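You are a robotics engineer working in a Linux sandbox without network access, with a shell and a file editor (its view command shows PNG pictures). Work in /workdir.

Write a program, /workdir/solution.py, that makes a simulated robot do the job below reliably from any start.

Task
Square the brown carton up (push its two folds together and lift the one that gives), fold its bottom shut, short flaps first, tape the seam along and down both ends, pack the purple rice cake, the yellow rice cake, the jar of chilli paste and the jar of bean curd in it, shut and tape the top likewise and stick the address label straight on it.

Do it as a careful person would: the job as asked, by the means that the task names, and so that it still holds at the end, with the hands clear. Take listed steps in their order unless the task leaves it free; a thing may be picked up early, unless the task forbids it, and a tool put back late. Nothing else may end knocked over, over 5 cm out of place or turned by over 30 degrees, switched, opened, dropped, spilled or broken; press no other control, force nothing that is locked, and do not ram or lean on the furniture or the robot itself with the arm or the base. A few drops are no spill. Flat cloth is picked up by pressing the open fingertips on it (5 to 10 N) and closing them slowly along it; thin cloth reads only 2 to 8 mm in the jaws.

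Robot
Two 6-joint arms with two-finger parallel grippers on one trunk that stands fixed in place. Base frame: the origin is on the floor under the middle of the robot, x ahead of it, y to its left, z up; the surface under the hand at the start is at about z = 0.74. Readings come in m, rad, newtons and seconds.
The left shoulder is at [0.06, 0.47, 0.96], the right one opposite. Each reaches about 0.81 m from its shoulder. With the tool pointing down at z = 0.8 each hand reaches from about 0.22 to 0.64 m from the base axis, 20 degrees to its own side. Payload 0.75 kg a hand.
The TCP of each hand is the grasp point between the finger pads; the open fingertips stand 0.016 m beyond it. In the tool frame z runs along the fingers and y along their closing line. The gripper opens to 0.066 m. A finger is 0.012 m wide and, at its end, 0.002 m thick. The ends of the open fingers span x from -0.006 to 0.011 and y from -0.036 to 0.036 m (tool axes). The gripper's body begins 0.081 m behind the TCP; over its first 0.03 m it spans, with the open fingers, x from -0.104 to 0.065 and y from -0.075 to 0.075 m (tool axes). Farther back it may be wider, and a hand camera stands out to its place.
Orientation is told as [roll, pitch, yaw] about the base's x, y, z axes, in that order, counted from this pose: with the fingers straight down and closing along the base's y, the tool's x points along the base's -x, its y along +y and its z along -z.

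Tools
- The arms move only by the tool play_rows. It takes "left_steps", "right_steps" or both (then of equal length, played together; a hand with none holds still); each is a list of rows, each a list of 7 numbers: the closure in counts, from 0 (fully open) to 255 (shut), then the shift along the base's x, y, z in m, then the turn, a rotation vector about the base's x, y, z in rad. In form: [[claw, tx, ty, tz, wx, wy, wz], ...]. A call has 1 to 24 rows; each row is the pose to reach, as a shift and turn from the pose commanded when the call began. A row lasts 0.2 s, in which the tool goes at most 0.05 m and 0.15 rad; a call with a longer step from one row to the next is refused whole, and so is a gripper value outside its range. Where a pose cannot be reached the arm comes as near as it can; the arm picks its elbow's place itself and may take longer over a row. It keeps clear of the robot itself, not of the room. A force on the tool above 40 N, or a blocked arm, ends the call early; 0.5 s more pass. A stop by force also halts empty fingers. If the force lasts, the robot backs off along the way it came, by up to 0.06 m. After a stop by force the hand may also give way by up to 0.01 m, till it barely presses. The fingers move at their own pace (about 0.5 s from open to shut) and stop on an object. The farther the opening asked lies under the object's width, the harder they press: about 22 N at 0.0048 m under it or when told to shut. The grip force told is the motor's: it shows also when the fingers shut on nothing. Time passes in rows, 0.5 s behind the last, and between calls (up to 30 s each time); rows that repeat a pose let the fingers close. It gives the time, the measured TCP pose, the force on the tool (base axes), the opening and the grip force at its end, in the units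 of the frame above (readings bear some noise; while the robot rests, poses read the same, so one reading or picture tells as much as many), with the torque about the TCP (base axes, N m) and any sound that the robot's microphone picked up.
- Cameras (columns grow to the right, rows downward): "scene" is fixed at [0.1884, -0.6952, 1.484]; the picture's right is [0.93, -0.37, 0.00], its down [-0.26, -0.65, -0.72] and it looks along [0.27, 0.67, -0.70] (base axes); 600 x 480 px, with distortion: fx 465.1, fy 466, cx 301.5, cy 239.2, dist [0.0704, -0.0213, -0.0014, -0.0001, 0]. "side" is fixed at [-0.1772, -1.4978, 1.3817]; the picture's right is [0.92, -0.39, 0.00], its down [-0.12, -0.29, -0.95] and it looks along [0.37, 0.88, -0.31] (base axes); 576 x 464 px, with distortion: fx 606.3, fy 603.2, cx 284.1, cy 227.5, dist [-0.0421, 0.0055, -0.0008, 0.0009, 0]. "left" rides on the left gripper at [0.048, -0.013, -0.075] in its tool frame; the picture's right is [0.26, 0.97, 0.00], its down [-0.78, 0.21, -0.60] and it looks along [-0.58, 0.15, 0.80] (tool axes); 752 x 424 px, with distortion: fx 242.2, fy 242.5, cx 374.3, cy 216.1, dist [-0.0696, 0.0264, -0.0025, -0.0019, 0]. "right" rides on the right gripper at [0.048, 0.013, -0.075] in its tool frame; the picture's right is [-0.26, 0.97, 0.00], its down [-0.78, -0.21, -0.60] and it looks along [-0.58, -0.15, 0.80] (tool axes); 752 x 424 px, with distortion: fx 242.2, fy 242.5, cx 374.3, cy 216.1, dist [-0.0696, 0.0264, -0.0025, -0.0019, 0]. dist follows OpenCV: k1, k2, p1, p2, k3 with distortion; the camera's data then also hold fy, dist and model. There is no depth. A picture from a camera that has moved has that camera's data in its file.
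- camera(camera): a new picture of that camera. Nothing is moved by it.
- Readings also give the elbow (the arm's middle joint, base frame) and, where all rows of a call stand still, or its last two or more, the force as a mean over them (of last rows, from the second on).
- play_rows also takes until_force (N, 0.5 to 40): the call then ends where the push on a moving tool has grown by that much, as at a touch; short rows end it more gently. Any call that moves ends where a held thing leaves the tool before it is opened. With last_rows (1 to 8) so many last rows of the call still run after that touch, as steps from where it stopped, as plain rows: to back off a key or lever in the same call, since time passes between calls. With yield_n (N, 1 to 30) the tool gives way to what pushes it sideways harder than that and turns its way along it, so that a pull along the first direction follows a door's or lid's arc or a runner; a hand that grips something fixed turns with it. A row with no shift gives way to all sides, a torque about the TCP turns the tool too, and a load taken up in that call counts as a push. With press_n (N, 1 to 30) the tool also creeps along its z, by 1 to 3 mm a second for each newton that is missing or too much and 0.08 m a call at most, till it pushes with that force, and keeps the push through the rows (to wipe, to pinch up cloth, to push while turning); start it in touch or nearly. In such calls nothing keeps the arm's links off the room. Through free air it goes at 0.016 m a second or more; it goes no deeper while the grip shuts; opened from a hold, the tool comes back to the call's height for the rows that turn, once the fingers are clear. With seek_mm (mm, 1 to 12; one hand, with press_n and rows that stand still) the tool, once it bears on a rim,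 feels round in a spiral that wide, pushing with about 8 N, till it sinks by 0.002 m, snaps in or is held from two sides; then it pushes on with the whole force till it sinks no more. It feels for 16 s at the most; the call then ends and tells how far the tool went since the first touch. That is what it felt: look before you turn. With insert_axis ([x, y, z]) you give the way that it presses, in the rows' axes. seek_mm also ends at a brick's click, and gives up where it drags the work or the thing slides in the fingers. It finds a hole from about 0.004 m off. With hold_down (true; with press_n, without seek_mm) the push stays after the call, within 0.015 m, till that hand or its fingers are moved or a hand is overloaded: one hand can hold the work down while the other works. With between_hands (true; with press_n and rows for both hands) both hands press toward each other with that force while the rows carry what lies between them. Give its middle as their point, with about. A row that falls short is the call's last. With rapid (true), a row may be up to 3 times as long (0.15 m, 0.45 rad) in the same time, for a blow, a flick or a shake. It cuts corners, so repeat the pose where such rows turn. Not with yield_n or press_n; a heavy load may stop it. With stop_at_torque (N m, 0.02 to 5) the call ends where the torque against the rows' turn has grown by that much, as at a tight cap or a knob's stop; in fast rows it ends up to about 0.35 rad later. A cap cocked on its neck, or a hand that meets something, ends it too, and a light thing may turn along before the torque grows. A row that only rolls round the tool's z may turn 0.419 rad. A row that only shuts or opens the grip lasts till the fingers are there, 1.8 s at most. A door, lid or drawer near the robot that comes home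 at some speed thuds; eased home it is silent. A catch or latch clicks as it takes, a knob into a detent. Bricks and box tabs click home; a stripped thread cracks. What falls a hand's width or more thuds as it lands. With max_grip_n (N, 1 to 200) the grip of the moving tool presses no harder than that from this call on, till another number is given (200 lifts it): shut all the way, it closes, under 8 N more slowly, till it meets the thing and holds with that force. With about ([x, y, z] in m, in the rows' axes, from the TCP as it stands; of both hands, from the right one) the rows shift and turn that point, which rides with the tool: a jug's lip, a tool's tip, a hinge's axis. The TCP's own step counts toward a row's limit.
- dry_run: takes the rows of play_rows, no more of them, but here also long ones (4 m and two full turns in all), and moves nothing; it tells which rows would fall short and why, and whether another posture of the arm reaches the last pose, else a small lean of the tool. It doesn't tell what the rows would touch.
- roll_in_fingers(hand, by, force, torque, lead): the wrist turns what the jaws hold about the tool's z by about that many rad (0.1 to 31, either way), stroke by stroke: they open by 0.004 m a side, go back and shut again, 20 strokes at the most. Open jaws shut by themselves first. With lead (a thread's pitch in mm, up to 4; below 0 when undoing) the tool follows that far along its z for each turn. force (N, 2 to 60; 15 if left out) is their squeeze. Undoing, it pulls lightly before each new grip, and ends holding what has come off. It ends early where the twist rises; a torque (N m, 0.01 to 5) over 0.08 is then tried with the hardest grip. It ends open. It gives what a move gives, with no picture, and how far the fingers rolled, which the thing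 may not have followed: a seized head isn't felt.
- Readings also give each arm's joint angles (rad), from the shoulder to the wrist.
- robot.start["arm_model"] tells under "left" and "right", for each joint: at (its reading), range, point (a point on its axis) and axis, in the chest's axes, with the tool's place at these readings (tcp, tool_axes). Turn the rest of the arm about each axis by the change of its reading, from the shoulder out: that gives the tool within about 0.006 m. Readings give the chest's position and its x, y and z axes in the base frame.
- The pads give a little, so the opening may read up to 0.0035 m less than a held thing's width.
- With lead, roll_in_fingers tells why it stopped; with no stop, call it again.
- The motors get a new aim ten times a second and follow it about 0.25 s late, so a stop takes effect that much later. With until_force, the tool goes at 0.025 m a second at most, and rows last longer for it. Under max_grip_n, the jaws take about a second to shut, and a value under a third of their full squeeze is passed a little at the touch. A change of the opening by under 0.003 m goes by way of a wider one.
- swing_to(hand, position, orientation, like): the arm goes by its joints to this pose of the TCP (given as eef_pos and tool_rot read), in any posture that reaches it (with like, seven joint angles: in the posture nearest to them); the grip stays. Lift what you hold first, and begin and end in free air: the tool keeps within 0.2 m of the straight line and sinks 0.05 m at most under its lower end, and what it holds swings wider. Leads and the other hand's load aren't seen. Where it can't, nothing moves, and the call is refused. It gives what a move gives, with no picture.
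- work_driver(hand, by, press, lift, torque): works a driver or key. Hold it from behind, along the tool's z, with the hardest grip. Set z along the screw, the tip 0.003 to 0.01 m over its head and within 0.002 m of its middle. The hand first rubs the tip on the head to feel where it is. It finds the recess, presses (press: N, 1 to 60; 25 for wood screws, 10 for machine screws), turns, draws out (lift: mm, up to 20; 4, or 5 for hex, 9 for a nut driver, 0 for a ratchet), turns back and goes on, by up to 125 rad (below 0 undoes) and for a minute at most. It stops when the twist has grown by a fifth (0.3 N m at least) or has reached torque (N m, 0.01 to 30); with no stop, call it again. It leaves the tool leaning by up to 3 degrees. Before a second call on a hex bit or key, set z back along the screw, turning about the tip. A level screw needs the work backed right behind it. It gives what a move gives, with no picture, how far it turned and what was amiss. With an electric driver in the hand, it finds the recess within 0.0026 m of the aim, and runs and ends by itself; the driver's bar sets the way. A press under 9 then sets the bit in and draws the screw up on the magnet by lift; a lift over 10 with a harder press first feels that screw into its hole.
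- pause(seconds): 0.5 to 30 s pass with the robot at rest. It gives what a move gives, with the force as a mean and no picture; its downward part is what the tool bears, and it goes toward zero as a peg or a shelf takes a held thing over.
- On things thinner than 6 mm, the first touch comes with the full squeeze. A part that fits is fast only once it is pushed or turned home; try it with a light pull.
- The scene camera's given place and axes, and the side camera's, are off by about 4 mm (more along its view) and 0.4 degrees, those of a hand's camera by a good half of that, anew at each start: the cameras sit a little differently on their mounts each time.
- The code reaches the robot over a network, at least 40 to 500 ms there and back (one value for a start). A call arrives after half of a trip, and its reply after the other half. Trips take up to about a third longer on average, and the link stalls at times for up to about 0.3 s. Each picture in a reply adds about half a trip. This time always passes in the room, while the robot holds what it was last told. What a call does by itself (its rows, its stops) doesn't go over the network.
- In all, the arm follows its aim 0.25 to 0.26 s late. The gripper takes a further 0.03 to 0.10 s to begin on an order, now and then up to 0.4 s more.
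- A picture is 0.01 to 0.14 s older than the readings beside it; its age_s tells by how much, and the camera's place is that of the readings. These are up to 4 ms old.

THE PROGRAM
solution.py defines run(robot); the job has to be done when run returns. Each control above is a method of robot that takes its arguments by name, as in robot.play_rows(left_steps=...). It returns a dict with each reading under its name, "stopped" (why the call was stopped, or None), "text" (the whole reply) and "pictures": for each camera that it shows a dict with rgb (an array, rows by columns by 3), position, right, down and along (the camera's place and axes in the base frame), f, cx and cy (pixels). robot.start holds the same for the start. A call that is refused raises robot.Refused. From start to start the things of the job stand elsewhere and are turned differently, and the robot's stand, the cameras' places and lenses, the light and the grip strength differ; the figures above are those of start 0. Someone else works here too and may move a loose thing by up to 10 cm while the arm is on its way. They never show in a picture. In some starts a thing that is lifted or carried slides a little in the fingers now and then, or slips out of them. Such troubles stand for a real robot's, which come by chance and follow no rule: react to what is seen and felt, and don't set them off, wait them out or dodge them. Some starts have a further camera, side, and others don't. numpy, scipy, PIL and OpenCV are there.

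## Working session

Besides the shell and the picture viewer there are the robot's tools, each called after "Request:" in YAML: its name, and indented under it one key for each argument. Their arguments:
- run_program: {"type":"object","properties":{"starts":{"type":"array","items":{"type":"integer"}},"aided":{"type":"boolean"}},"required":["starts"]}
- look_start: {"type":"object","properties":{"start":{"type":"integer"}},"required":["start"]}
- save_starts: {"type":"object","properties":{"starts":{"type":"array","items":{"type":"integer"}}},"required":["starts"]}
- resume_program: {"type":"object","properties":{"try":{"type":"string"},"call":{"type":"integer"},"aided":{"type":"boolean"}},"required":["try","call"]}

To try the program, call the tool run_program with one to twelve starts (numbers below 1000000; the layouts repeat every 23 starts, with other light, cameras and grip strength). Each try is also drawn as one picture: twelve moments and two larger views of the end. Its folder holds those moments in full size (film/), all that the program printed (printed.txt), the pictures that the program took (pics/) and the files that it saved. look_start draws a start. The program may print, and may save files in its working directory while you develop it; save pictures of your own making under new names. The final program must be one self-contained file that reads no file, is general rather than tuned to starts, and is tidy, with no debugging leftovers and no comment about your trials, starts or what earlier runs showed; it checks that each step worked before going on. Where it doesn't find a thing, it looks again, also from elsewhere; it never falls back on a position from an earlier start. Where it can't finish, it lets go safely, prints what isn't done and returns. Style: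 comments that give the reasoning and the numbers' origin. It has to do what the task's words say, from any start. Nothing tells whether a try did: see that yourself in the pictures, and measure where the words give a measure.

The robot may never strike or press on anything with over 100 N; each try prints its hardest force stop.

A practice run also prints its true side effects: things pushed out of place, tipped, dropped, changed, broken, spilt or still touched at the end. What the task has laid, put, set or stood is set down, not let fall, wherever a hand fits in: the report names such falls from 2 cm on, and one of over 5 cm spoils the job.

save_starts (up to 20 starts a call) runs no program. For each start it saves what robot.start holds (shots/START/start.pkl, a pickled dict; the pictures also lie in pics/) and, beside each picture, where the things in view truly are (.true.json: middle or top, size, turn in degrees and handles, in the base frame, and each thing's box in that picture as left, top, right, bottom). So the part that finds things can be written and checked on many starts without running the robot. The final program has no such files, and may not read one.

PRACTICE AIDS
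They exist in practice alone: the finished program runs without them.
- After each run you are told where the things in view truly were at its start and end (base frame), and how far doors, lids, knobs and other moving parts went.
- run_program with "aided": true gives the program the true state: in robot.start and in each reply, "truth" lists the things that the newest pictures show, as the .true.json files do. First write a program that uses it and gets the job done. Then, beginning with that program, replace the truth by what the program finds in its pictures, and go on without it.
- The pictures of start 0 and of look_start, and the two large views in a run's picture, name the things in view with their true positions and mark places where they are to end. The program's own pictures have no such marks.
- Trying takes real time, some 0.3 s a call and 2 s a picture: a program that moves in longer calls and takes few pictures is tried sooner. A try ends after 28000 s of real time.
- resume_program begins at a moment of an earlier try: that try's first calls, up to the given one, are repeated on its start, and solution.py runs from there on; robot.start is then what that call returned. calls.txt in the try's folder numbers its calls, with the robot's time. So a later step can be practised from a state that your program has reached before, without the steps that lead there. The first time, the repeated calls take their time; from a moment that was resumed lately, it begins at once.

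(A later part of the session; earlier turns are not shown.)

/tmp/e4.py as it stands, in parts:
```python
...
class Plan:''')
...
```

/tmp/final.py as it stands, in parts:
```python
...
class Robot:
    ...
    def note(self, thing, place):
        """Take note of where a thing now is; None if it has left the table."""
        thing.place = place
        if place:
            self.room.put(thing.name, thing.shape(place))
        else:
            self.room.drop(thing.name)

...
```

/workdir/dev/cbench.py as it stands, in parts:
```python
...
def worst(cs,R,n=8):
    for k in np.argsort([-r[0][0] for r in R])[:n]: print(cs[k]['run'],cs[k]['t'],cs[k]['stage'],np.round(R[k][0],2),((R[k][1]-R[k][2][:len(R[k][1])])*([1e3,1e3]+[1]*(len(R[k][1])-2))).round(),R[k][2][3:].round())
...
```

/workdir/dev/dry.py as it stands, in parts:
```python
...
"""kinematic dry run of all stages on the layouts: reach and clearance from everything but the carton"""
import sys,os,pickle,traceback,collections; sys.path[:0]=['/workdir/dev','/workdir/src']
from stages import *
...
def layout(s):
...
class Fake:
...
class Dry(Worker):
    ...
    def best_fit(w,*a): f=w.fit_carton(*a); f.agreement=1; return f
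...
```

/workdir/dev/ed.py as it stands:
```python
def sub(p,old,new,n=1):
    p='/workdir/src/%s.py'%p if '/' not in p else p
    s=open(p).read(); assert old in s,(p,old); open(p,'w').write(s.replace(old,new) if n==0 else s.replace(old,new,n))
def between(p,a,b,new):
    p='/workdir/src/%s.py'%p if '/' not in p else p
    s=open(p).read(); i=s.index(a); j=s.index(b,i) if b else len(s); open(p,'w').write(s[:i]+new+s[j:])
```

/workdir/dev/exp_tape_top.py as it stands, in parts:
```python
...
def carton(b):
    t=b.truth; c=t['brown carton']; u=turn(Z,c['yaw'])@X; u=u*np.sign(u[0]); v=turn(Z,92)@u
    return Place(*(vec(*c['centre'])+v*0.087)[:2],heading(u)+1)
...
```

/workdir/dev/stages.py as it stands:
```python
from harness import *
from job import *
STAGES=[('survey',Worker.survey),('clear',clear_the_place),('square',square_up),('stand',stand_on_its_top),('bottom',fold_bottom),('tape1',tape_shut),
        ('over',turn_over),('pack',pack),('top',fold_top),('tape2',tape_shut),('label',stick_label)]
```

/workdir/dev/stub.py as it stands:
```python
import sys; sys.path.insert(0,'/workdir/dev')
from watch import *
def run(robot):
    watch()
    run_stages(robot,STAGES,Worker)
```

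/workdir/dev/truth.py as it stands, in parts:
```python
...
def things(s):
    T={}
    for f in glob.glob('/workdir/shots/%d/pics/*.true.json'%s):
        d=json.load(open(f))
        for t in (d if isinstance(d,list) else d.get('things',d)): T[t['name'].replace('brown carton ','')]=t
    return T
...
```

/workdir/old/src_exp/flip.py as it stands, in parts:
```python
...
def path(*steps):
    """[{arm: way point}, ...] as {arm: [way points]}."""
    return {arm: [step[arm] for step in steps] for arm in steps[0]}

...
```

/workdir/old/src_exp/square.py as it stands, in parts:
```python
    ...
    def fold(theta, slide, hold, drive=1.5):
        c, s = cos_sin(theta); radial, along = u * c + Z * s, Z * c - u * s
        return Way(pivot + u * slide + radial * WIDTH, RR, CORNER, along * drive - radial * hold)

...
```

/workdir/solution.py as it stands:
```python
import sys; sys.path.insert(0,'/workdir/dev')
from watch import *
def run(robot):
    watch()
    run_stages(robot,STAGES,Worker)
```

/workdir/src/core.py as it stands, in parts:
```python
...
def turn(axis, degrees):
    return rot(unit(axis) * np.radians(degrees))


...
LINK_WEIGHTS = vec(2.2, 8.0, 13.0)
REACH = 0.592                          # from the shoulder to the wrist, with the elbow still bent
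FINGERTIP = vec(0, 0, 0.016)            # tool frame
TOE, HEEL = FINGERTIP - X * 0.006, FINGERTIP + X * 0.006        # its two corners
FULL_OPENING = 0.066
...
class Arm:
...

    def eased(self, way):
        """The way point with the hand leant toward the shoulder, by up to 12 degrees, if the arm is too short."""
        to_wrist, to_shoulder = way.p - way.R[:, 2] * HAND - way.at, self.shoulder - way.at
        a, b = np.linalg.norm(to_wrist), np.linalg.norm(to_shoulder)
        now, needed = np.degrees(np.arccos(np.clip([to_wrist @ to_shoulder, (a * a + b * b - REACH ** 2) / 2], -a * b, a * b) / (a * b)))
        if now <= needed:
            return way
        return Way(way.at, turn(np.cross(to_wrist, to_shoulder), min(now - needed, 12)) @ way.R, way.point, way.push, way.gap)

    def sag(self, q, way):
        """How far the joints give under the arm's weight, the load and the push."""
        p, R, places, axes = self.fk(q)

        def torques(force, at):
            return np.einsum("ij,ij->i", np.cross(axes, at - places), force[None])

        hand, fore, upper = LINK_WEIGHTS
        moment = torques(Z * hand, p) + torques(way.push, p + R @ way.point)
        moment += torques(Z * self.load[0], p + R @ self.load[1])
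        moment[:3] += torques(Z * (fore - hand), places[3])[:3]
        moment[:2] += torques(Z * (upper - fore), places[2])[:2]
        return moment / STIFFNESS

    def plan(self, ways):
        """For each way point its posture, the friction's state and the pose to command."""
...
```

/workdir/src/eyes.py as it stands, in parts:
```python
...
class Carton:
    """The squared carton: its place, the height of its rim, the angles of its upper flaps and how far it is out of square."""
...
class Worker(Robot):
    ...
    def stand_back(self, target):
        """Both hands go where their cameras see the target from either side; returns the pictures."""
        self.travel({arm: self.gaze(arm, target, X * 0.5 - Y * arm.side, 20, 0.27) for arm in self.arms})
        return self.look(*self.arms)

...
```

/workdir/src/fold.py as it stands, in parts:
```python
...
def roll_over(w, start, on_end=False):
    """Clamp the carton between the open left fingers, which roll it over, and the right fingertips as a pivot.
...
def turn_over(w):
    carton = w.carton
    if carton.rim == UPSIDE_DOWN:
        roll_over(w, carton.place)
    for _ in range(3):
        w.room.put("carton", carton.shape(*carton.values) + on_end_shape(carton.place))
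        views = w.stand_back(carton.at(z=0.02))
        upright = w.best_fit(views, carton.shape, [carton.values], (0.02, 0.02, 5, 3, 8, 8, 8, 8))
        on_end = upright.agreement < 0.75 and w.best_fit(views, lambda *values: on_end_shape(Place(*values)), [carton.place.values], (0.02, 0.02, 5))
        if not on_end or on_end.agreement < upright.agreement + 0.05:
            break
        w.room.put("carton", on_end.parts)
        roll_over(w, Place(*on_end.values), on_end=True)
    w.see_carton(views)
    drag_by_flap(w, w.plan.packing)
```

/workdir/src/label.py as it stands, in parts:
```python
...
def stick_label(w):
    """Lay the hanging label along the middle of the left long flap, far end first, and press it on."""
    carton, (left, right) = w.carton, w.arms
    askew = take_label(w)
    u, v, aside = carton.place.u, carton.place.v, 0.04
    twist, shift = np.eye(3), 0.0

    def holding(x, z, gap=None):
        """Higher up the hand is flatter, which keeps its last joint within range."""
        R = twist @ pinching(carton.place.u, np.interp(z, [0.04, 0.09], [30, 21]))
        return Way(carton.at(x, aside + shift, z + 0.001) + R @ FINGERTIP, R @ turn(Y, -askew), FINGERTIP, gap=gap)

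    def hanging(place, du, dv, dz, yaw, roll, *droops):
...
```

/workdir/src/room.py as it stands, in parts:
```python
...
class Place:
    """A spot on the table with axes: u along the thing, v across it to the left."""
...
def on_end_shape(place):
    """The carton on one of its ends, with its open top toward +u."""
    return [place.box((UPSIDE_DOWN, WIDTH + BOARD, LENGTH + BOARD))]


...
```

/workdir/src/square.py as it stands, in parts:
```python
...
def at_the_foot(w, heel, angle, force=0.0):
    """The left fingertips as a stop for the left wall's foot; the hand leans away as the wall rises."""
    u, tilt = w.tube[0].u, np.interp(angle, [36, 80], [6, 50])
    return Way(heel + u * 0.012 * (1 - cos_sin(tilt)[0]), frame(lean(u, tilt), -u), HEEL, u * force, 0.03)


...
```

```bash
cd /workdir && cat > /tmp/e.py <<'EOF'
import sys; sys.path.insert(0,'/workdir/dev')
from ed import *
sub('core','by up to 12 degrees','by up to 20 degrees')
sub('core','min(now - needed, 12)','min(now - needed, 20)')
sub('fold','''        on_end = upright.agreement < 0.75 and w.best_fit(views, lambda *values: on_end_shape(Place(*values)), [carton.place.values], (0.02, 0.02, 5))
        if not on_end or on_end.agreement < upright.agreement + 0.05:
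''','''        on_end = w.best_fit(views, lambda *values: on_end_shape(Place(*values)), [carton.place.values], (0.02, 0.02, 5))
        if on_end.agreement < upright.agreement + 0.03:
''')
EOF
python3 /tmp/e.py; cat > /tmp/t2.py <<'EOF'
import sys; sys.path[:0]=['/workdir/dev','/workdir/src']
from dry import *
import dry, fold
for s in (2,5):
  P=layout(s)
  for dx,dy,dyaw in itertools.product((-0.02,0.03),(-0.03,0.02),(-8,8)):
    w=Dry(Fake(s)); w.worst={}; w.busy=[]; w.table=P['table']; dry.NOTES=[]
    for k,t in w.things.items():
        if P[k] is not None and ('feeder' in k or 'gun' in k): w.note(t,Place(*P[k]))
    if dx==-0.02 and dy==-0.03 and dyaw==-8: plan=Plan(w)
    w.plan=plan; w.carton=Carton(Place(*w.plan.packing.values+(dx,dy,dyaw)),UPRIGHT); w.room.put('carton',on_end_shape(w.carton.place))
    try:
        w.stand_back(w.carton.at()); fold.roll_over(w,w.carton.place,True); print(s,'ok',dry.NOTES,{k:round(d*1e3) for k,d in w.worst.items() if d<0})
    except Failed as e: print(s,dx,dy,dyaw,e)
EOF
python3 /tmp/t2.py & for i in 1 2 3; do JOLT=1 python3 dev/dry.py 2; done; wait
```

```text
2 -0.02 -0.03 -8 the left hand cannot reach [0.462 0.009 0.968]
2 ok [] {('roll_over', 'l', 'feeder'): -33}
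2 ok [] {('roll_over', 'l', 'feeder'): -33, ('roll_over', 'r', 'slab'): -12}
2 ok [] {('roll_over', 'l', 'feeder'): -33}
2 0.03 -0.03 -8 the left hand cannot reach [0.512 0.008 0.969]
2 ok [] {('roll_over', 'l', 'feeder'): -33}
2 0.03 0.02 -8 the left hand cannot reach [0.512 0.058 0.969]
2 ok [] {('roll_over', 'l', 'feeder'): -33}
5 ok [] {}
5 ok [] {}
5 ok [] {}
5 ok [] {}
5 0.03 -0.03 -8 the left hand cannot reach [0.512 0.066 0.968]
5 ok [] {}
5 ok [] {}
5 ok [] {}
2 t=935 flat [  0.445  -0.205 -95.   ] 2 pack -0.075 route drag_by_flap r 12 | pick/l/feeder -12
2 t=946 flat [  0.445  -0.205 -95.   ] 2 pack -0.075 route drag_by_flap r 12 | pick/l/feeder -12 stand_on_its_top/r/slab -18
2 t=115 flat [  0.445  -0.205 -95.   ] 2 pack -0.075 FAILED square Failed('the left hand cannot reach [ 0.476 -0.059  0.759]') ['square:206', 'square:169', 'square:143'] | pick/l/feeder -12
```

```bash
cd /workdir && cat > /tmp/t2.py <<'EOF'
import sys; sys.path[:0]=['/workdir/dev','/workdir/src']
from dry import *
import dry, fold
P=layout(2); w=Dry(Fake(2)); w.worst={}; w.busy=[]; w.table=P['table']; dry.NOTES=[]
for yaw in (-90,-95,-100,-104):
    w.tube=Place(0.45,-0.18,yaw),30
    for a in (30,38,46,54,62,70,80,90):
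        way=w.left.eased(at_the_foot(w,vec(0.476,-0.059,0.742),a)); print(yaw,a,[np.degrees(q).round() for q in w.left.ik(way.p,way.R,-0.2) if q[4]>0])
print(np.degrees(JOINT_LOW),np.degrees(JOINT_HIGH))
EOF
python3 /tmp/t2.py
```

```text
-90 30 [array([ 51.,  68.,  36.,   4.,  53., -41.])]
-90 38 [array([ 51.,  68.,  36.,   6.,  53., -42.])]
-90 46 [array([ 49.,  69.,  36.,  12.,  53., -46.])]
-90 54 [array([ 47.,  69.,  36.,  19.,  53., -51.])]
-90 62 [array([ 45.,  70.,  36.,  28.,  53., -57.])]
-90 70 [array([ 44.,  66.,  46.,  41.,  45., -70.])]
-90 80 [array([ 42.,  65.,  55.,  62.,  40., -90.])]
-90 90 [array([ 42.,  65.,  55.,  62.,  40., -90.])]
-95 30 [array([ 51.,  68.,  36.,   5.,  53., -46.])]
-95 38 [array([ 51.,  68.,  36.,   7.,  53., -47.])]
-95 46 [array([ 49.,  69.,  36.,  14.,  53., -51.])]
-95 54 [array([ 47.,  69.,  36.,  21.,  53., -57.])]
-95 62 [array([ 45.,  70.,  36.,  30.,  54., -63.])]
-95 70 [array([ 43.,  69.,  40.,  41.,  51., -73.])]
-95 80 [array([ 41.,  68.,  49.,  59.,  46., -90.])]
-95 90 [array([ 41.,  68.,  49.,  59.,  46., -90.])]
-100 30 [array([ 51.,  68.,  36.,   5.,  53., -51.])]
-100 38 [array([ 50.,  68.,  36.,   7.,  53., -52.])]
-100 46 [array([ 49.,  69.,  36.,  15.,  53., -57.])]
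-100 54 [array([ 47.,  69.,  36.,  23.,  53., -62.])]
-100 62 [array([ 44.,  70.,  36.,  31.,  54., -69.])]
-100 70 [array([ 42.,  71.,  36.,  41.,  55., -76.])]
-100 80 [array([ 40.,  71.,  41.,  56.,  53., -90.])]
-100 90 [array([ 40.,  71.,  41.,  56.,  53., -90.])]
-104 30 [array([ 51.,  68.,  36.,   6.,  53., -55.])]
-104 38 [array([ 50.,  68.,  36.,   8.,  53., -56.])]
-104 46 [array([ 48.,  69.,  36.,  15.,  53., -61.])]
-104 54 [array([ 46.,  69.,  36.,  24.,  54., -67.])]
-104 62 [array([ 44.,  70.,  36.,  33.,  54., -73.])]
-104 70 [array([ 42.,  72.,  36.,  42.,  56., -80.])]
-104 80 [array([ 40.,  74.,  36.,  55.,  57., -90.])]
-104 90 [array([ 40.,  74.,  36.,  55.,  57., -90.])]
[-174.981 -103.992    2.005 -174.981 -105.023 -174.981] [174.981  70.015 178.018 174.981 125.993 174.981]
```

```bash
cd /workdir && cat > /tmp/e.py <<'EOF'
import sys; sys.path.insert(0,'/workdir/dev')
from ed import *
between('core','    def eased(self, way):','    def sag(self, q, way):','''    def eased(self, way):
        """The way point with the hand leant toward the shoulder, by up to 20 degrees, if the arm is too short."""
        axis, R = np.cross(way.p - way.R[:, 2] * HAND - way.at, self.shoulder - way.at), way.R
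        for degrees in np.arange(0.5, 20.1, 0.5):
            wrist = way.at - R @ (way.point + Z * HAND) - self.shoulder
            from_elbow = vec(np.hypot(*wrist[:2]), wrist[2]) - LOWEST_ELBOW
            if np.linalg.norm(wrist) < REACH and (min(from_elbow[0], -from_elbow[1]) < 0 or np.linalg.norm(from_elbow) < FOREARM):
                break
            R = turn(axis, degrees) @ way.R
        return Way(way.at, R, way.point, way.push, way.gap)

''')
sub('core','''REACH = 0.592                          # from the shoulder to the wrist, with the elbow still bent
''','''REACH = 0.592                           # from the shoulder to the wrist, with the elbow still bent
LOWEST_ELBOW = vec(0.301, 0.054)        # out and up from the shoulder, with its pitch just short of the stop
''')
EOF
python3 /tmp/e.py; python3 /tmp/t2.py | tail -10; (for i in 1 2; do JOLT=1 python3 dev/dry.py 2; done) & for i in 1 2; do JOLT=1 python3 dev/dry.py 2; done; wait
```

```text
-100 90 [array([ 41.,  68.,  48.,  60.,  48., -94.])]
-104 30 [array([ 51.,  68.,  36.,   6.,  53., -55.])]
-104 38 [array([ 50.,  68.,  36.,   8.,  52., -56.])]
-104 46 [array([ 48.,  68.,  36.,  15.,  53., -61.])]
-104 54 [array([ 46.,  68.,  38.,  24.,  52., -67.])]
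-104 62 [array([ 44.,  68.,  41.,  34.,  50., -75.])]
-104 70 [array([ 42.,  68.,  43.,  45.,  50., -84.])]
-104 80 [array([ 40.,  68.,  48.,  61.,  48., -98.])]
-104 90 [array([ 40.,  68.,  48.,  61.,  48., -98.])]
[-174.981 -103.992    2.005 -174.981 -105.023 -174.981] [174.981  70.015 178.018 174.981 125.993 174.981]
2 t=945 flat [  0.445  -0.205 -95.   ] 2 pack -0.075 route drag_by_flap r 12 | pick/l/feeder -12 stand_on_its_top/l/slab -18
2 t=940 flat [  0.445  -0.205 -95.   ] 2 pack -0.075 | pick/l/feeder -12
2 t=950 flat [  0.445  -0.205 -95.   ] 2 pack -0.075 route drag_by_flap r 12 | pick/l/feeder -12 stand_on_its_top/r/slab -18
2 t=938 flat [  0.445  -0.205 -95.   ] 2 pack -0.075 | pick/l/feeder -12
```

```bash
cd /workdir && sed -i 's/u, v, aside = carton.place.u, carton.place.v, 0.04$/u, v, aside = carton.place.u, carton.place.v, 0.036/' src/label.py && grep -n "aside = " src/label.py && (python3 dev/dry.py 7 21 & python3 dev/dry.py 5 13; wait) && cp dev/stub.py solution.py && cp -r src old/src_085
```

```text
59:    u, v, aside = carton.place.u, carton.place.v, 0.036
5 t=929 flat [  0.445  -0.13  -90.   ] 16 pack -0.025 |
7 t=960 flat [  0.445  -0.085 -85.   ] 12 pack -0.025 |
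13 t=946 flat [   0.42    -0.077 -100.   ] 6 pack -0.025 |
21 t=921 flat [  0.432  -0.137 -95.   ] 13 pack -0.025 |
```

Request:
run_program:
  starts: [29,36,37,38,39,40,43,44,46,47,48,53]
  aided: true

```text
start 29: the program ran to its end; ended at 1115 s after 622 calls; force stops 0; side effects: none; picture: runs/085_start29/film.png
truly, at the start (base frame, m): purple rice cake middle [0.363, 0.109, 0.758], turned -75.0 degrees; brown carton inside top [0.433, -0.107, 0.828], turned -92.0 degrees; yellow rice cake middle [0.479, 0.168, 0.758], turned 5.0 degrees; jar of chilli paste middle [0.44, 0.31, 0.769], turned -55.0 degrees; jar of bean curd middle [0.641, 0.131, 0.769], turned 177.0 degrees; address label middle [0.574, 0.273, 0.815], turned -105.0 degrees; brown carton left bottom flap middle [0.389, -0.07, 0.749], turned to 0.0 degrees (shut 90.0, open 0.0); brown carton front bottom flap middle [0.384, -0.105, 0.742], turned to 0.0 degrees (shut 90.0, open 0.0); brown carton left wall middle [0.484, -0.074, 0.749], turned to 2.0 degrees (shut 90.0, open 0.0); brown carton back bottom flap middle [0.378, -0.275, 0.752], turned to 0.0 degrees (shut 90.0, open 0.0); brown carton right bottom flap middle [0.381, -0.31, 0.745], turned to -0.0 degrees (shut 90.0, open 0.0); brown carton back wall middle [0.477, -0.279, 0.752], turned to 178.0 degrees (shut 90.0, open 0.0); brown carton left top flap middle [0.579, -0.077, 0.749], turned to 0.0 degrees (shut 90.0, open 0.0); brown carton right wall middle [0.476, -0.314, 0.745], turned to 2.0 degrees (shut 90.0, open 0.0); brown carton front top flap middle [0.582, -0.112, 0.742], turned to 0.0 degrees (shut 90.0, open 0.0); brown carton back top flap middle [0.576, -0.282, 0.752], turned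 to 0.0 degrees (shut 90.0, open 0.0)
truly, at the end (base frame, m): brown carton middle [0.364, -0.092, 0.797], turned 150.0 degrees; purple rice cake middle [0.35, -0.039, 0.765], turned -119.0 degrees; brown carton inside top [0.407, -0.017, 0.748], turned 150.0 degrees; yellow rice cake middle [0.391, 0.033, 0.765], turned 56.0 degrees; jar of chilli paste middle [0.452, -0.091, 0.776], turned -70.0 degrees; jar of bean curd middle [0.503, -0.019, 0.776], turned -179.0 degrees; address label middle [0.431, 0.016, 0.855], turned -119.0 degrees; red tape gun middle [0.527, -0.498, 0.769], turned 9.0 degrees; brown carton front top flap middle [0.385, -0.055, 0.853], turned to 90.2 degrees (shut 90.0, open 0.0); brown carton right top flap middle [0.339, 0.023, 0.849], turned to 90.0 degrees (shut 90.0, open 0.0); brown carton left top flap middle [0.474, -0.056, 0.849], turned to 90.0 degrees (shut 90.0, open 0.0); label feeder middle [0.599, 0.267, 0.777], turned -105.0 degrees
truly, parts that move: brown carton left bottom flap turns from 90 (shut) to 0 (open) degrees: 0 at the start, -3.4 to 157.1 on the way, 89.7 at the end; brown carton front bottom flap turns from 90 (shut) to 0 (open) degrees: 0 at the start, -60.2 to 90.4 on the way, 90 at the end; brown carton left wall turns from 90 (shut) to 0 (open) degrees: 2 at the start, 2 to 135 on the way, 89.3 at the end; brown carton back bottom flap turns from 90 (shut) to 0 (open) degrees: 0 at the start, -31.3 to 90.3 on the way, 90 at the end; brown carton right bottom flap turns from 90 (shut) to 0 (open) degrees: -0 at the start, -3.8 to 148.5 on the way, 89.7 at the end; brown carton back wall turns from 90 (shut) to 0 (open) degrees: 178 at the start, 45 to 178 on the way, 90.7 at the end; brown carton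 left top flap turns from 90 (shut) to 0 (open) degrees: 0 at the start, -1.2 to 101.9 on the way, 90 at the end; brown carton right wall turns from 90 (shut) to 0 (open) degrees: 2 at the start, 2 to 135 on the way, 89.3 at the end
survey@7 clear@28 square@97 stand@112 bottom@185  361 find tape gun [ 0.52 -0.48 12.98] err 1,12,5 94/0.78
 364 find tape gun [ 0.52 -0.48 13.13] err -1,13,5 90/0.76
 368 find tape gun [ 0.52 -0.48 14.03] err -1,15,6 131/0.93
tape1@311 over@346 pack@417 top@445  852 find tape gun [ 0.52 -0.48 15.01] err -2,15,6 113/0.91
tape2@569 1067 label ('-1,-3,3', array([-1.,  2., -6., -6.])) true ('18,35,64', -89, 35)
1072 label ('1,-1,0', array([ 2., -1., -5., -7.])) true ('19,39,61', -87, 36)
1076 label ('-1,0,3', array([-1.,  1., -7., -6.])) true ('19,38,65', -89, 35)
1110 label ('4,6', array([1.])) true ('4,42,0', -89, 0)
label@622

start 36: the program ran to its end; ended at 853 s after 515 calls; force stops 0; side effects: pc carton back bottom is still touched; pc carton front bottom is still touched; pc gun is still touched; picture: runs/085_start36/film.png
truly, at the start (base frame, m): brown carton middle [0.441, -0.014, 0.742], turned -83.0 degrees; purple rice cake middle [0.27, 0.199, 0.758], turned 12.0 degrees; brown carton inside top [0.392, -0.021, 0.828], turned -83.0 degrees; yellow rice cake middle [0.38, 0.374, 0.758], turned -60.0 degrees; jar of chilli paste middle [0.399, 0.171, 0.769], turned -7.0 degrees; jar of bean curd middle [0.602, 0.141, 0.769], turned -151.0 degrees; address label middle [0.541, 0.32, 0.815], turned -81.0 degrees; brown carton left bottom flap middle [0.342, 0.008, 0.749], turned to 0.0 degrees (shut 90.0, open 0.0); brown carton front bottom flap middle [0.343, -0.027, 0.742], turned to 0.0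 degrees (shut 90.0, open 0.0); brown carton left wall middle [0.437, 0.02, 0.749], turned to 2.0 degrees (shut 90.0, open 0.0); brown carton back bottom flap middle [0.364, -0.195, 0.752], turned to 0.0 degrees (shut 90.0, open 0.0); brown carton back wall middle [0.463, -0.183, 0.752], turned to 178.0 degrees (shut 90.0, open 0.0); brown carton right bottom flap middle [0.373, -0.23, 0.745], turned to -0.0 degrees (shut 90.0, open 0.0); label feeder middle [0.567, 0.324, 0.777], turned -81.0 degrees; brown carton left top flap middle [0.531, 0.032, 0.749], turned to 0.0 degrees (shut 90.0, open 0.0); brown carton right wall middle [0.467, -0.218, 0.745], turned to 2.0 degrees (shut 90.0, open 0.0)
truly, at the end (base frame, m): brown carton middle [0.338, -0.154, 0.881], turned -26.0 degrees; purple rice cake middle [0.394, 0.464, 0.758], turned 88.0 degrees; brown carton inside top [0.376, -0.076, 0.931], turned -26.0 degrees; yellow rice cake middle [0.38, 0.374, 0.758], turned -61.0 degrees; jar of chilli paste middle [0.389, 0.178, 0.769], turned -5.0 degrees; jar of bean curd middle [0.602, 0.141, 0.769], turned -151.0 degrees; address label middle [0.541, 0.32, 0.815], turned -81.0 degrees; brown carton left bottom flap middle [0.307, -0.044, 0.93], turned to 93.5 degrees (shut 90.0, open 0.0); brown carton left wall middle [0.269, -0.024, 0.881], turned to 88.1 degrees (shut 90.0, open 0.0); red tape gun middle [0.557, -0.165, 1.022], turned -154.0 degrees; brown carton front bottom flap middle [0.357, -0.116, 0.937], turned to 90.4 degrees (shut 90.0, open 0.0); brown carton back bottom flap middle [0.4, -0.04, 0.937], turned to 90.3 degrees (shut 90.0, open 0.0); brown carton back wall middle [0.419, -0.001, 0.881], turned to 91.9 degrees (shut 90.0, open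 0.0); brown carton left top flap middle [0.269, -0.024, 0.786], turned to 0.0 degrees (shut 90.0, open 0.0); brown carton right bottom flap middle [0.45, -0.111, 0.932], turned to 91.5 degrees (shut 90.0, open 0.0); brown carton right wall middle [0.488, -0.131, 0.881], turned to 88.1 degrees (shut 90.0, open 0.0)
truly, parts that move: brown carton left bottom flap turns from 90 (shut) to 0 (open) degrees: 0 at the start, 0 to 155.2 on the way, 93.5 at the end; brown carton front bottom flap turns from 90 (shut) to 0 (open) degrees: 0 at the start, -59.2 to 90.4 on the way, 90.4 at the end; brown carton left wall turns from 90 (shut) to 0 (open) degrees: 2 at the start, 2 to 135 on the way, 88.1 at the end; brown carton back bottom flap turns from 90 (shut) to 0 (open) degrees: 0 at the start, -28.7 to 90.4 on the way, 90.3 at the end; brown carton back wall turns from 90 (shut) to 0 (open) degrees: 178 at the start, 45 to 178 on the way, 91.9 at the end; brown carton right bottom flap turns from 90 (shut) to 0 (open) degrees: -0 at the start, -3.6 to 152.2 on the way, 91.5 at the end; brown carton left top flap turns from 90 (shut) to 0 (open) degrees: 0 at the start, 0 to 0 on the way, 0 at the end; brown carton right wall turns from 90 (shut) to 0 (open) degrees: 2 at the start, 2 to 135 on the way, 88.1 at the end
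survey@7   22 find purple rice cake [  0.26   0.19 -63.67] err -9,-8,14 33/0.94
  25 FAILED in clear Failed('the left hand cannot reach [0.264 0.185 0.777]') goods:172 goods:160 goods:115 core:243
clear@29   71 find flat carton [  0.43  -0.08 -98.31] err -1,17,-0 423/0.98
square@96 stand@116 bottom@198  578 bare ['-122,-12', '-122,-30']
 578 (tape_shut:276) the tape leaves a part of the seam bare
 578 FAILED in tape1  tape:276
 734 (roll_on_wall:162) a hand finds nothing to bear on
 734 FAILED in tape1  tape:273 tape:234 tape:212 tape:162
 742 route of right short by 20 mm in ['let_go', 'put_gun_back']
 852 (roll_on_wall:162) a hand finds nothing to bear on
 852 FAILED in tape1  tape:273 tape:232 tape:171 tape:162

start 37: the program ran to its end; ended at 797 s after 452 calls; force stops 0; side effects: none; picture: runs/085_start37/film.png
truly, at the start (base frame, m): brown carton middle [0.369, -0.099, 0.742], turned -96.0 degrees; purple rice cake middle [0.296, 0.112, 0.758], turned 103.0 degrees; brown carton inside top [0.319, -0.094, 0.828], turned -96.0 degrees; yellow rice cake middle [0.406, 0.332, 0.758], turned 145.0 degrees; jar of chilli paste middle [0.331, 0.205, 0.769], turned -95.0 degrees; jar of bean curd middle [0.616, 0.048, 0.769], turned 50.0 degrees; address label middle [0.56, 0.173, 0.815], turned -64.0 degrees; brown carton left wall middle [0.372, -0.064, 0.749], turned to 2.0 degrees (shut 90.0, open 0.0); brown carton left bottom flap middle [0.278, -0.055, 0.749], turned to 0.0 degrees (shut 90.0, open 0.0); label feeder middle [0.584, 0.184, 0.777], turned -64.0 degrees; brown carton front bottom flap middle [0.27, -0.089, 0.742], turned to 0.0 degrees (shut 90.0, open 0.0); brown carton left top flap middle [0.467, -0.074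, 0.749], turned to 0.0 degrees (shut 90.0, open 0.0); brown carton front top flap middle [0.467, -0.109, 0.742], turned to 0.0 degrees (shut 90.0, open 0.0); brown carton back wall middle [0.352, -0.268, 0.752], turned to 178.0 degrees (shut 90.0, open 0.0); brown carton back bottom flap middle [0.253, -0.258, 0.752], turned to 0.0 degrees (shut 90.0, open 0.0); brown carton right wall middle [0.348, -0.304, 0.745], turned to 2.0 degrees (shut 90.0, open 0.0)
truly, at the end (base frame, m): brown carton middle [0.271, -0.129, 0.881], turned -74.0 degrees; purple rice cake middle [0.319, 0.362, 0.758], turned 146.0 degrees; brown carton inside top [0.354, -0.106, 0.931], turned -74.0 degrees; yellow rice cake middle [0.406, 0.332, 0.758], turned 145.0 degrees; jar of chilli paste middle [0.331, 0.205, 0.769], turned -95.0 degrees; jar of bean curd middle [0.52, 0.286, 0.769], turned 75.0 degrees; address label middle [0.56, 0.173, 0.815], turned -64.0 degrees; brown carton left bottom flap middle [0.325, -0.015, 0.976], turned to 1.5 degrees (shut 90.0, open 0.0); brown carton right bottom flap middle [0.391, -0.223, 0.968], turned to 35.3 degrees (shut 90.0, open 0.0); brown carton back bottom flap middle [0.456, -0.129, 0.979], turned to -16.0 degrees (shut 90.0, open 0.0); brown carton front bottom flap middle [0.251, -0.135, 0.975], turned to -27.9 degrees (shut 90.0, open 0.0); brown carton left wall middle [0.325, -0.014, 0.881], turned to 72.5 degrees (shut 90.0, open 0.0); brown carton back wall middle [0.444, -0.133, 0.881], turned to 107.5 degrees (shut 90.0, open 0.0); brown carton right wall middle [0.391, -0.248, 0.881], turned to 72.5 degrees (shut 90.0, open 0.0); brown carton left top flap middle [0.325, -0.014, 0.787], turned to -0.0 degrees (shut 90.0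, open 0.0); brown carton right top flap middle [0.39, -0.248, 0.787], turned to -0.3 degrees (shut 90.0, open 0.0)
truly, parts that move: brown carton left wall turns from 90 (shut) to 0 (open) degrees: 2 at the start, 2 to 135 on the way, 72.5 at the end; brown carton left bottom flap turns from 90 (shut) to 0 (open) degrees: 0 at the start, -1.7 to 13.8 on the way, 1.5 at the end; brown carton front bottom flap turns from 90 (shut) to 0 (open) degrees: 0 at the start, -66.2 to 1.8 on the way, -27.9 at the end; brown carton left top flap turns from 90 (shut) to 0 (open) degrees: 0 at the start, 0 to 0 on the way, -0 at the end; brown carton front top flap turns from 90 (shut) to 0 (open) degrees: 0 at the start, -1.5 to 2.5 on the way, -0.2 at the end; brown carton back wall turns from 90 (shut) to 0 (open) degrees: 178 at the start, 45 to 178 on the way, 107.5 at the end; brown carton back bottom flap turns from 90 (shut) to 0 (open) degrees: 0 at the start, -32.7 to 0 on the way, -16 at the end; brown carton right wall turns from 90 (shut) to 0 (open) degrees: 2 at the start, 2 to 135 on the way, 72.5 at the end
survey@7   38 find jar of bean curd [0.63 0.06 5.29] err 10,8,0 70/1.00
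clear@31 square@100 stand@114  444 (fold_bottom:138) the short flaps do not go down
 444 FAILED in bottom  fold:138
 622 (fold_bottom:138) the short flaps do not go down
 622 FAILED in bottom  fold:138
 797 (fold_bottom:138) the short flaps do not go down
 797 FAILED in bottom  fold:138

start 38: the program ran to its end; ended at 1124 s after 611 calls; force stops 0; side effects: none; picture: runs/085_start38/film.png
truly, at the start (base frame, m): brown carton middle [0.447, -0.077, 0.742], turned -100.0 degrees; purple rice cake middle [0.337, 0.172, 0.758], turned 10.0 degrees; brown carton inside top [0.399, -0.068, 0.828], turned -100.0 degrees; yellow rice cake middle [0.354, 0.309, 0.758], turned 106.0 degrees; jar of chilli paste middle [0.421, 0.217, 0.769], turned -80.0 degrees; jar of bean curd middle [0.603, 0.118, 0.769], turned 86.0 degrees; address label middle [0.562, 0.223, 0.815], turned -89.0 degrees; brown carton left bottom flap middle [0.36, -0.025, 0.749], turned to 0.0 degrees (shut 90.0, open 0.0); brown carton front bottom flap middle [0.35, -0.059, 0.742], turned to 0.0 degrees (shut 90.0, open 0.0); brown carton left wall middle [0.454, -0.042, 0.749], turned to 2.0 degrees (shut 90.0, open 0.0); brown carton back bottom flap middle [0.32, -0.226, 0.752], turned to 0.0 degrees (shut 90.0, open 0.0); label feeder middle [0.588, 0.224, 0.777], turned -89.0 degrees; brown carton back wall middle [0.417, -0.244, 0.752], turned to 178.0 degrees (shut 90.0, open 0.0); brown carton right bottom flap middle [0.317, -0.261, 0.745], turned to -0.0 degrees (shut 90.0, open 0.0); brown carton left top flap middle [0.547, -0.059, 0.749], turned to 0.0 degrees (shut 90.0, open 0.0); brown carton front top flap middle [0.545, -0.094, 0.742], turned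 to 0.0 degrees (shut 90.0, open 0.0)
truly, at the end (base frame, m): brown carton middle [0.355, -0.101, 0.797], turned 149.0 degrees; purple rice cake middle [0.336, -0.044, 0.765], turned 53.0 degrees; brown carton inside top [0.4, -0.027, 0.748], turned 149.0 degrees; yellow rice cake middle [0.395, 0.016, 0.764], turned 63.0 degrees; jar of chilli paste middle [0.441, -0.108, 0.776], turned -83.0 degrees; jar of bean curd middle [0.486, -0.035, 0.776], turned 55.0 degrees; address label middle [0.428, 0.01, 0.855], turned -120.0 degrees; red tape gun middle [0.504, -0.456, 0.769], turned -7.0 degrees; brown carton front top flap middle [0.377, -0.064, 0.853], turned to 90.2 degrees (shut 90.0, open 0.0); brown carton left top flap middle [0.466, -0.067, 0.849], turned to 90.0 degrees (shut 90.0, open 0.0)
truly, parts that move: brown carton left bottom flap turns from 90 (shut) to 0 (open) degrees: 0 at the start, -1 to 156.5 on the way, 89.7 at the end; brown carton front bottom flap turns from 90 (shut) to 0 (open) degrees: 0 at the start, -60.9 to 90.4 on the way, 90 at the end; brown carton left wall turns from 90 (shut) to 0 (open) degrees: 2 at the start, 2 to 135 on the way, 89.4 at the end; brown carton back bottom flap turns from 90 (shut) to 0 (open) degrees: 0 at the start, -31.7 to 90.3 on the way, 90 at the end; brown carton back wall turns from 90 (shut) to 0 (open) degrees: 178 at the start, 45 to 178 on the way, 90.6 at the end; brown carton right bottom flap turns from 90 (shut) to 0 (open) degrees: -0 at the start, -2.1 to 150.1 on the way, 89.7 at the end; brown carton left top flap turns from 90 (shut) to 0 (open) degrees: 0 at the start, 0 to 101.7 on the way, 90 at the end; brown carton front top flap turns from 90 (shut) to 0 (open) degrees: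 0 at the start, -56.6 to 90.3 on the way, 90.2 at the end
survey@7   43 find jar of bean curd [ 0.61  0.13 -3.25] err 5,13,0 84/1.00
clear@31 square@99 stand@115 bottom@196 tape1@317 over@342 pack@408 top@436 tape2@563 1075 label ('2,-13,-6', array([-2.,  3., -3., -6.])) true ('20,31,53', -90, 37)
1079 label ('4,3,-2', array([ 0.,  0., -6., -6.])) true ('23,49,55', -88, 36)
1083 label ('6,1,-4', array([ 1.,  0., -4., -5.])) true ('25,47,54', -88, 37)
1118 label ('6,10', array([1.])) true ('5,48,0', -89, 0)
label@611

start 39: the program ran to its end; ended at 1141 s after 662 calls; force stops 0; side effects: none; picture: runs/085_start39/film.png
truly, at the start (base frame, m): brown carton middle [0.41, -0.015, 0.742], turned -90.0 degrees; purple rice cake middle [0.335, 0.185, 0.758], turned -87.0 degrees; brown carton inside top [0.36, -0.015, 0.828], turned -90.0 degrees; yellow rice cake middle [0.302, 0.298, 0.758], turned -35.0 degrees; jar of chilli paste middle [0.42, 0.278, 0.769], turned 174.0 degrees; jar of bean curd middle [0.616, 0.156, 0.769], turned 180.0 degrees; address label middle [0.515, 0.285, 0.815], turned -90.0 degrees; brown carton front bottom flap middle [0.311, -0.015, 0.742], turned to 0.0 degrees (shut 90.0, open 0.0); brown carton left bottom flap middle [0.315, 0.02, 0.749], turned to 0.0 degrees (shut 90.0, open 0.0); brown carton left wall middle [0.41, 0.02, 0.749], turned to 2.0 degrees (shut 90.0, open 0.0); brown carton back bottom flap middle [0.311, -0.185, 0.752], turned to 0.0 degrees (shut 90.0, open 0.0); brown carton back wall middle [0.41, -0.185, 0.752], turned to 178.0 degrees (shut 90.0, open 0.0); brown carton right bottom flap middle [0.315, -0.22, 0.745], turned to -0.0 degrees (shut 90.0, open 0.0); brown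 carton right wall middle [0.41, -0.22, 0.745], turned to 2.0 degrees (shut 90.0, open 0.0); brown carton front top flap middle [0.509, -0.015, 0.742], turned to 0.0 degrees (shut 90.0, open 0.0); brown carton left top flap middle [0.505, 0.02, 0.749], turned to 0.0 degrees (shut 90.0, open 0.0)
truly, at the end (base frame, m): brown carton middle [0.339, -0.095, 0.797], turned 150.0 degrees; purple rice cake middle [0.321, -0.037, 0.765], turned -125.0 degrees; brown carton inside top [0.382, -0.02, 0.748], turned 150.0 degrees; yellow rice cake middle [0.364, 0.032, 0.765], turned 58.0 degrees; jar of chilli paste middle [0.419, -0.099, 0.776], turned 125.0 degrees; jar of bean curd middle [0.461, -0.019, 0.776], turned -162.0 degrees; address label middle [0.399, 0.018, 0.855], turned -122.0 degrees; red tape gun middle [0.433, -0.427, 0.769], turned 14.0 degrees; label feeder middle [0.542, 0.285, 0.777], turned -90.0 degrees; brown carton front top flap middle [0.36, -0.058, 0.853], turned to 90.2 degrees (shut 90.0, open 0.0); brown carton left top flap middle [0.449, -0.059, 0.849], turned to 90.0 degrees (shut 90.0, open 0.0); brown carton right top flap middle [0.313, 0.02, 0.849], turned to 90.0 degrees (shut 90.0, open 0.0)
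truly, parts that move: brown carton front bottom flap turns from 90 (shut) to 0 (open) degrees: 0 at the start, -61.6 to 90.4 on the way, 90 at the end; brown carton left bottom flap turns from 90 (shut) to 0 (open) degrees: 0 at the start, -1.9 to 153.2 on the way, 89.7 at the end; brown carton left wall turns from 90 (shut) to 0 (open) degrees: 2 at the start, 2 to 135 on the way, 89.3 at the end; brown carton back bottom flap turns from 90 (shut) to 0 (open) degrees: 0 at the start, -35.6 to 90.4 on the way, 90 at the end; brown carton back wall turns from 90 (shut) to 0 (open) degrees: 178 at the start, 45 to 178 on the way, 90.7 at the end; brown carton right bottom flap turns from 90 (shut) to 0 (open) degrees: -0 at the start, -1.2 to 158.3 on the way, 89.7 at the end; brown carton right wall turns from 90 (shut) to 0 (open) degrees: 2 at the start, 2 to 135 on the way, 89.3 at the end; brown carton front top flap turns from 90 (shut) to 0 (open) degrees: 0 at the start, -55.8 to 90.3 on the way, 90.2 at the end
   5 find label feeder [0.51 0.33 2.75] err -7,45,3 431/0.91
survey@7 clear@17  106 (part_the_layers:89) the carton's layers did not part
square@149 stand@169 bottom@240  415 find tape gun [ 0.43 -0.44  8.81] err 5,-17,-1 128/0.86
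 417 find tape gun [ 0.43 -0.44  9.89] err 9,-9,-0 112/0.80
tape1@368 over@382  701 find yellow rice cake NOT FOUND [ 0.302  0.298 55.   ]
 706 find yellow rice cake [ 0.29  0.3  58.78] err -13,-1,4 205/1.00
 790 find purple rice cake NOT FOUND [  0.334  -0.036 -35.   ]
pack@455 top@485  878 find tape gun [ 0.44 -0.44 10.38] err 12,-14,-1 130/0.88
 880 find tape gun [ 0.44 -0.43 10.3 ] err 7,-11,-1 99/0.76
tape2@616 1099 label ('3,3,6', array([-2.,  2., -5., -3.])) true ('18,44,66', 89, 36)
1101 label ('1,1,6', array([ 1.,  1., -5., -6.])) true ('17,44,67', -89, 36)
1136 label ('-4,7', array([-2.])) true ('-5,43,0', 88, 0)
label@662

start 40: the program ran to its end; ended at 1114 s after 602 calls; force stops 0; side effects: none; picture: runs/085_start40/film.png
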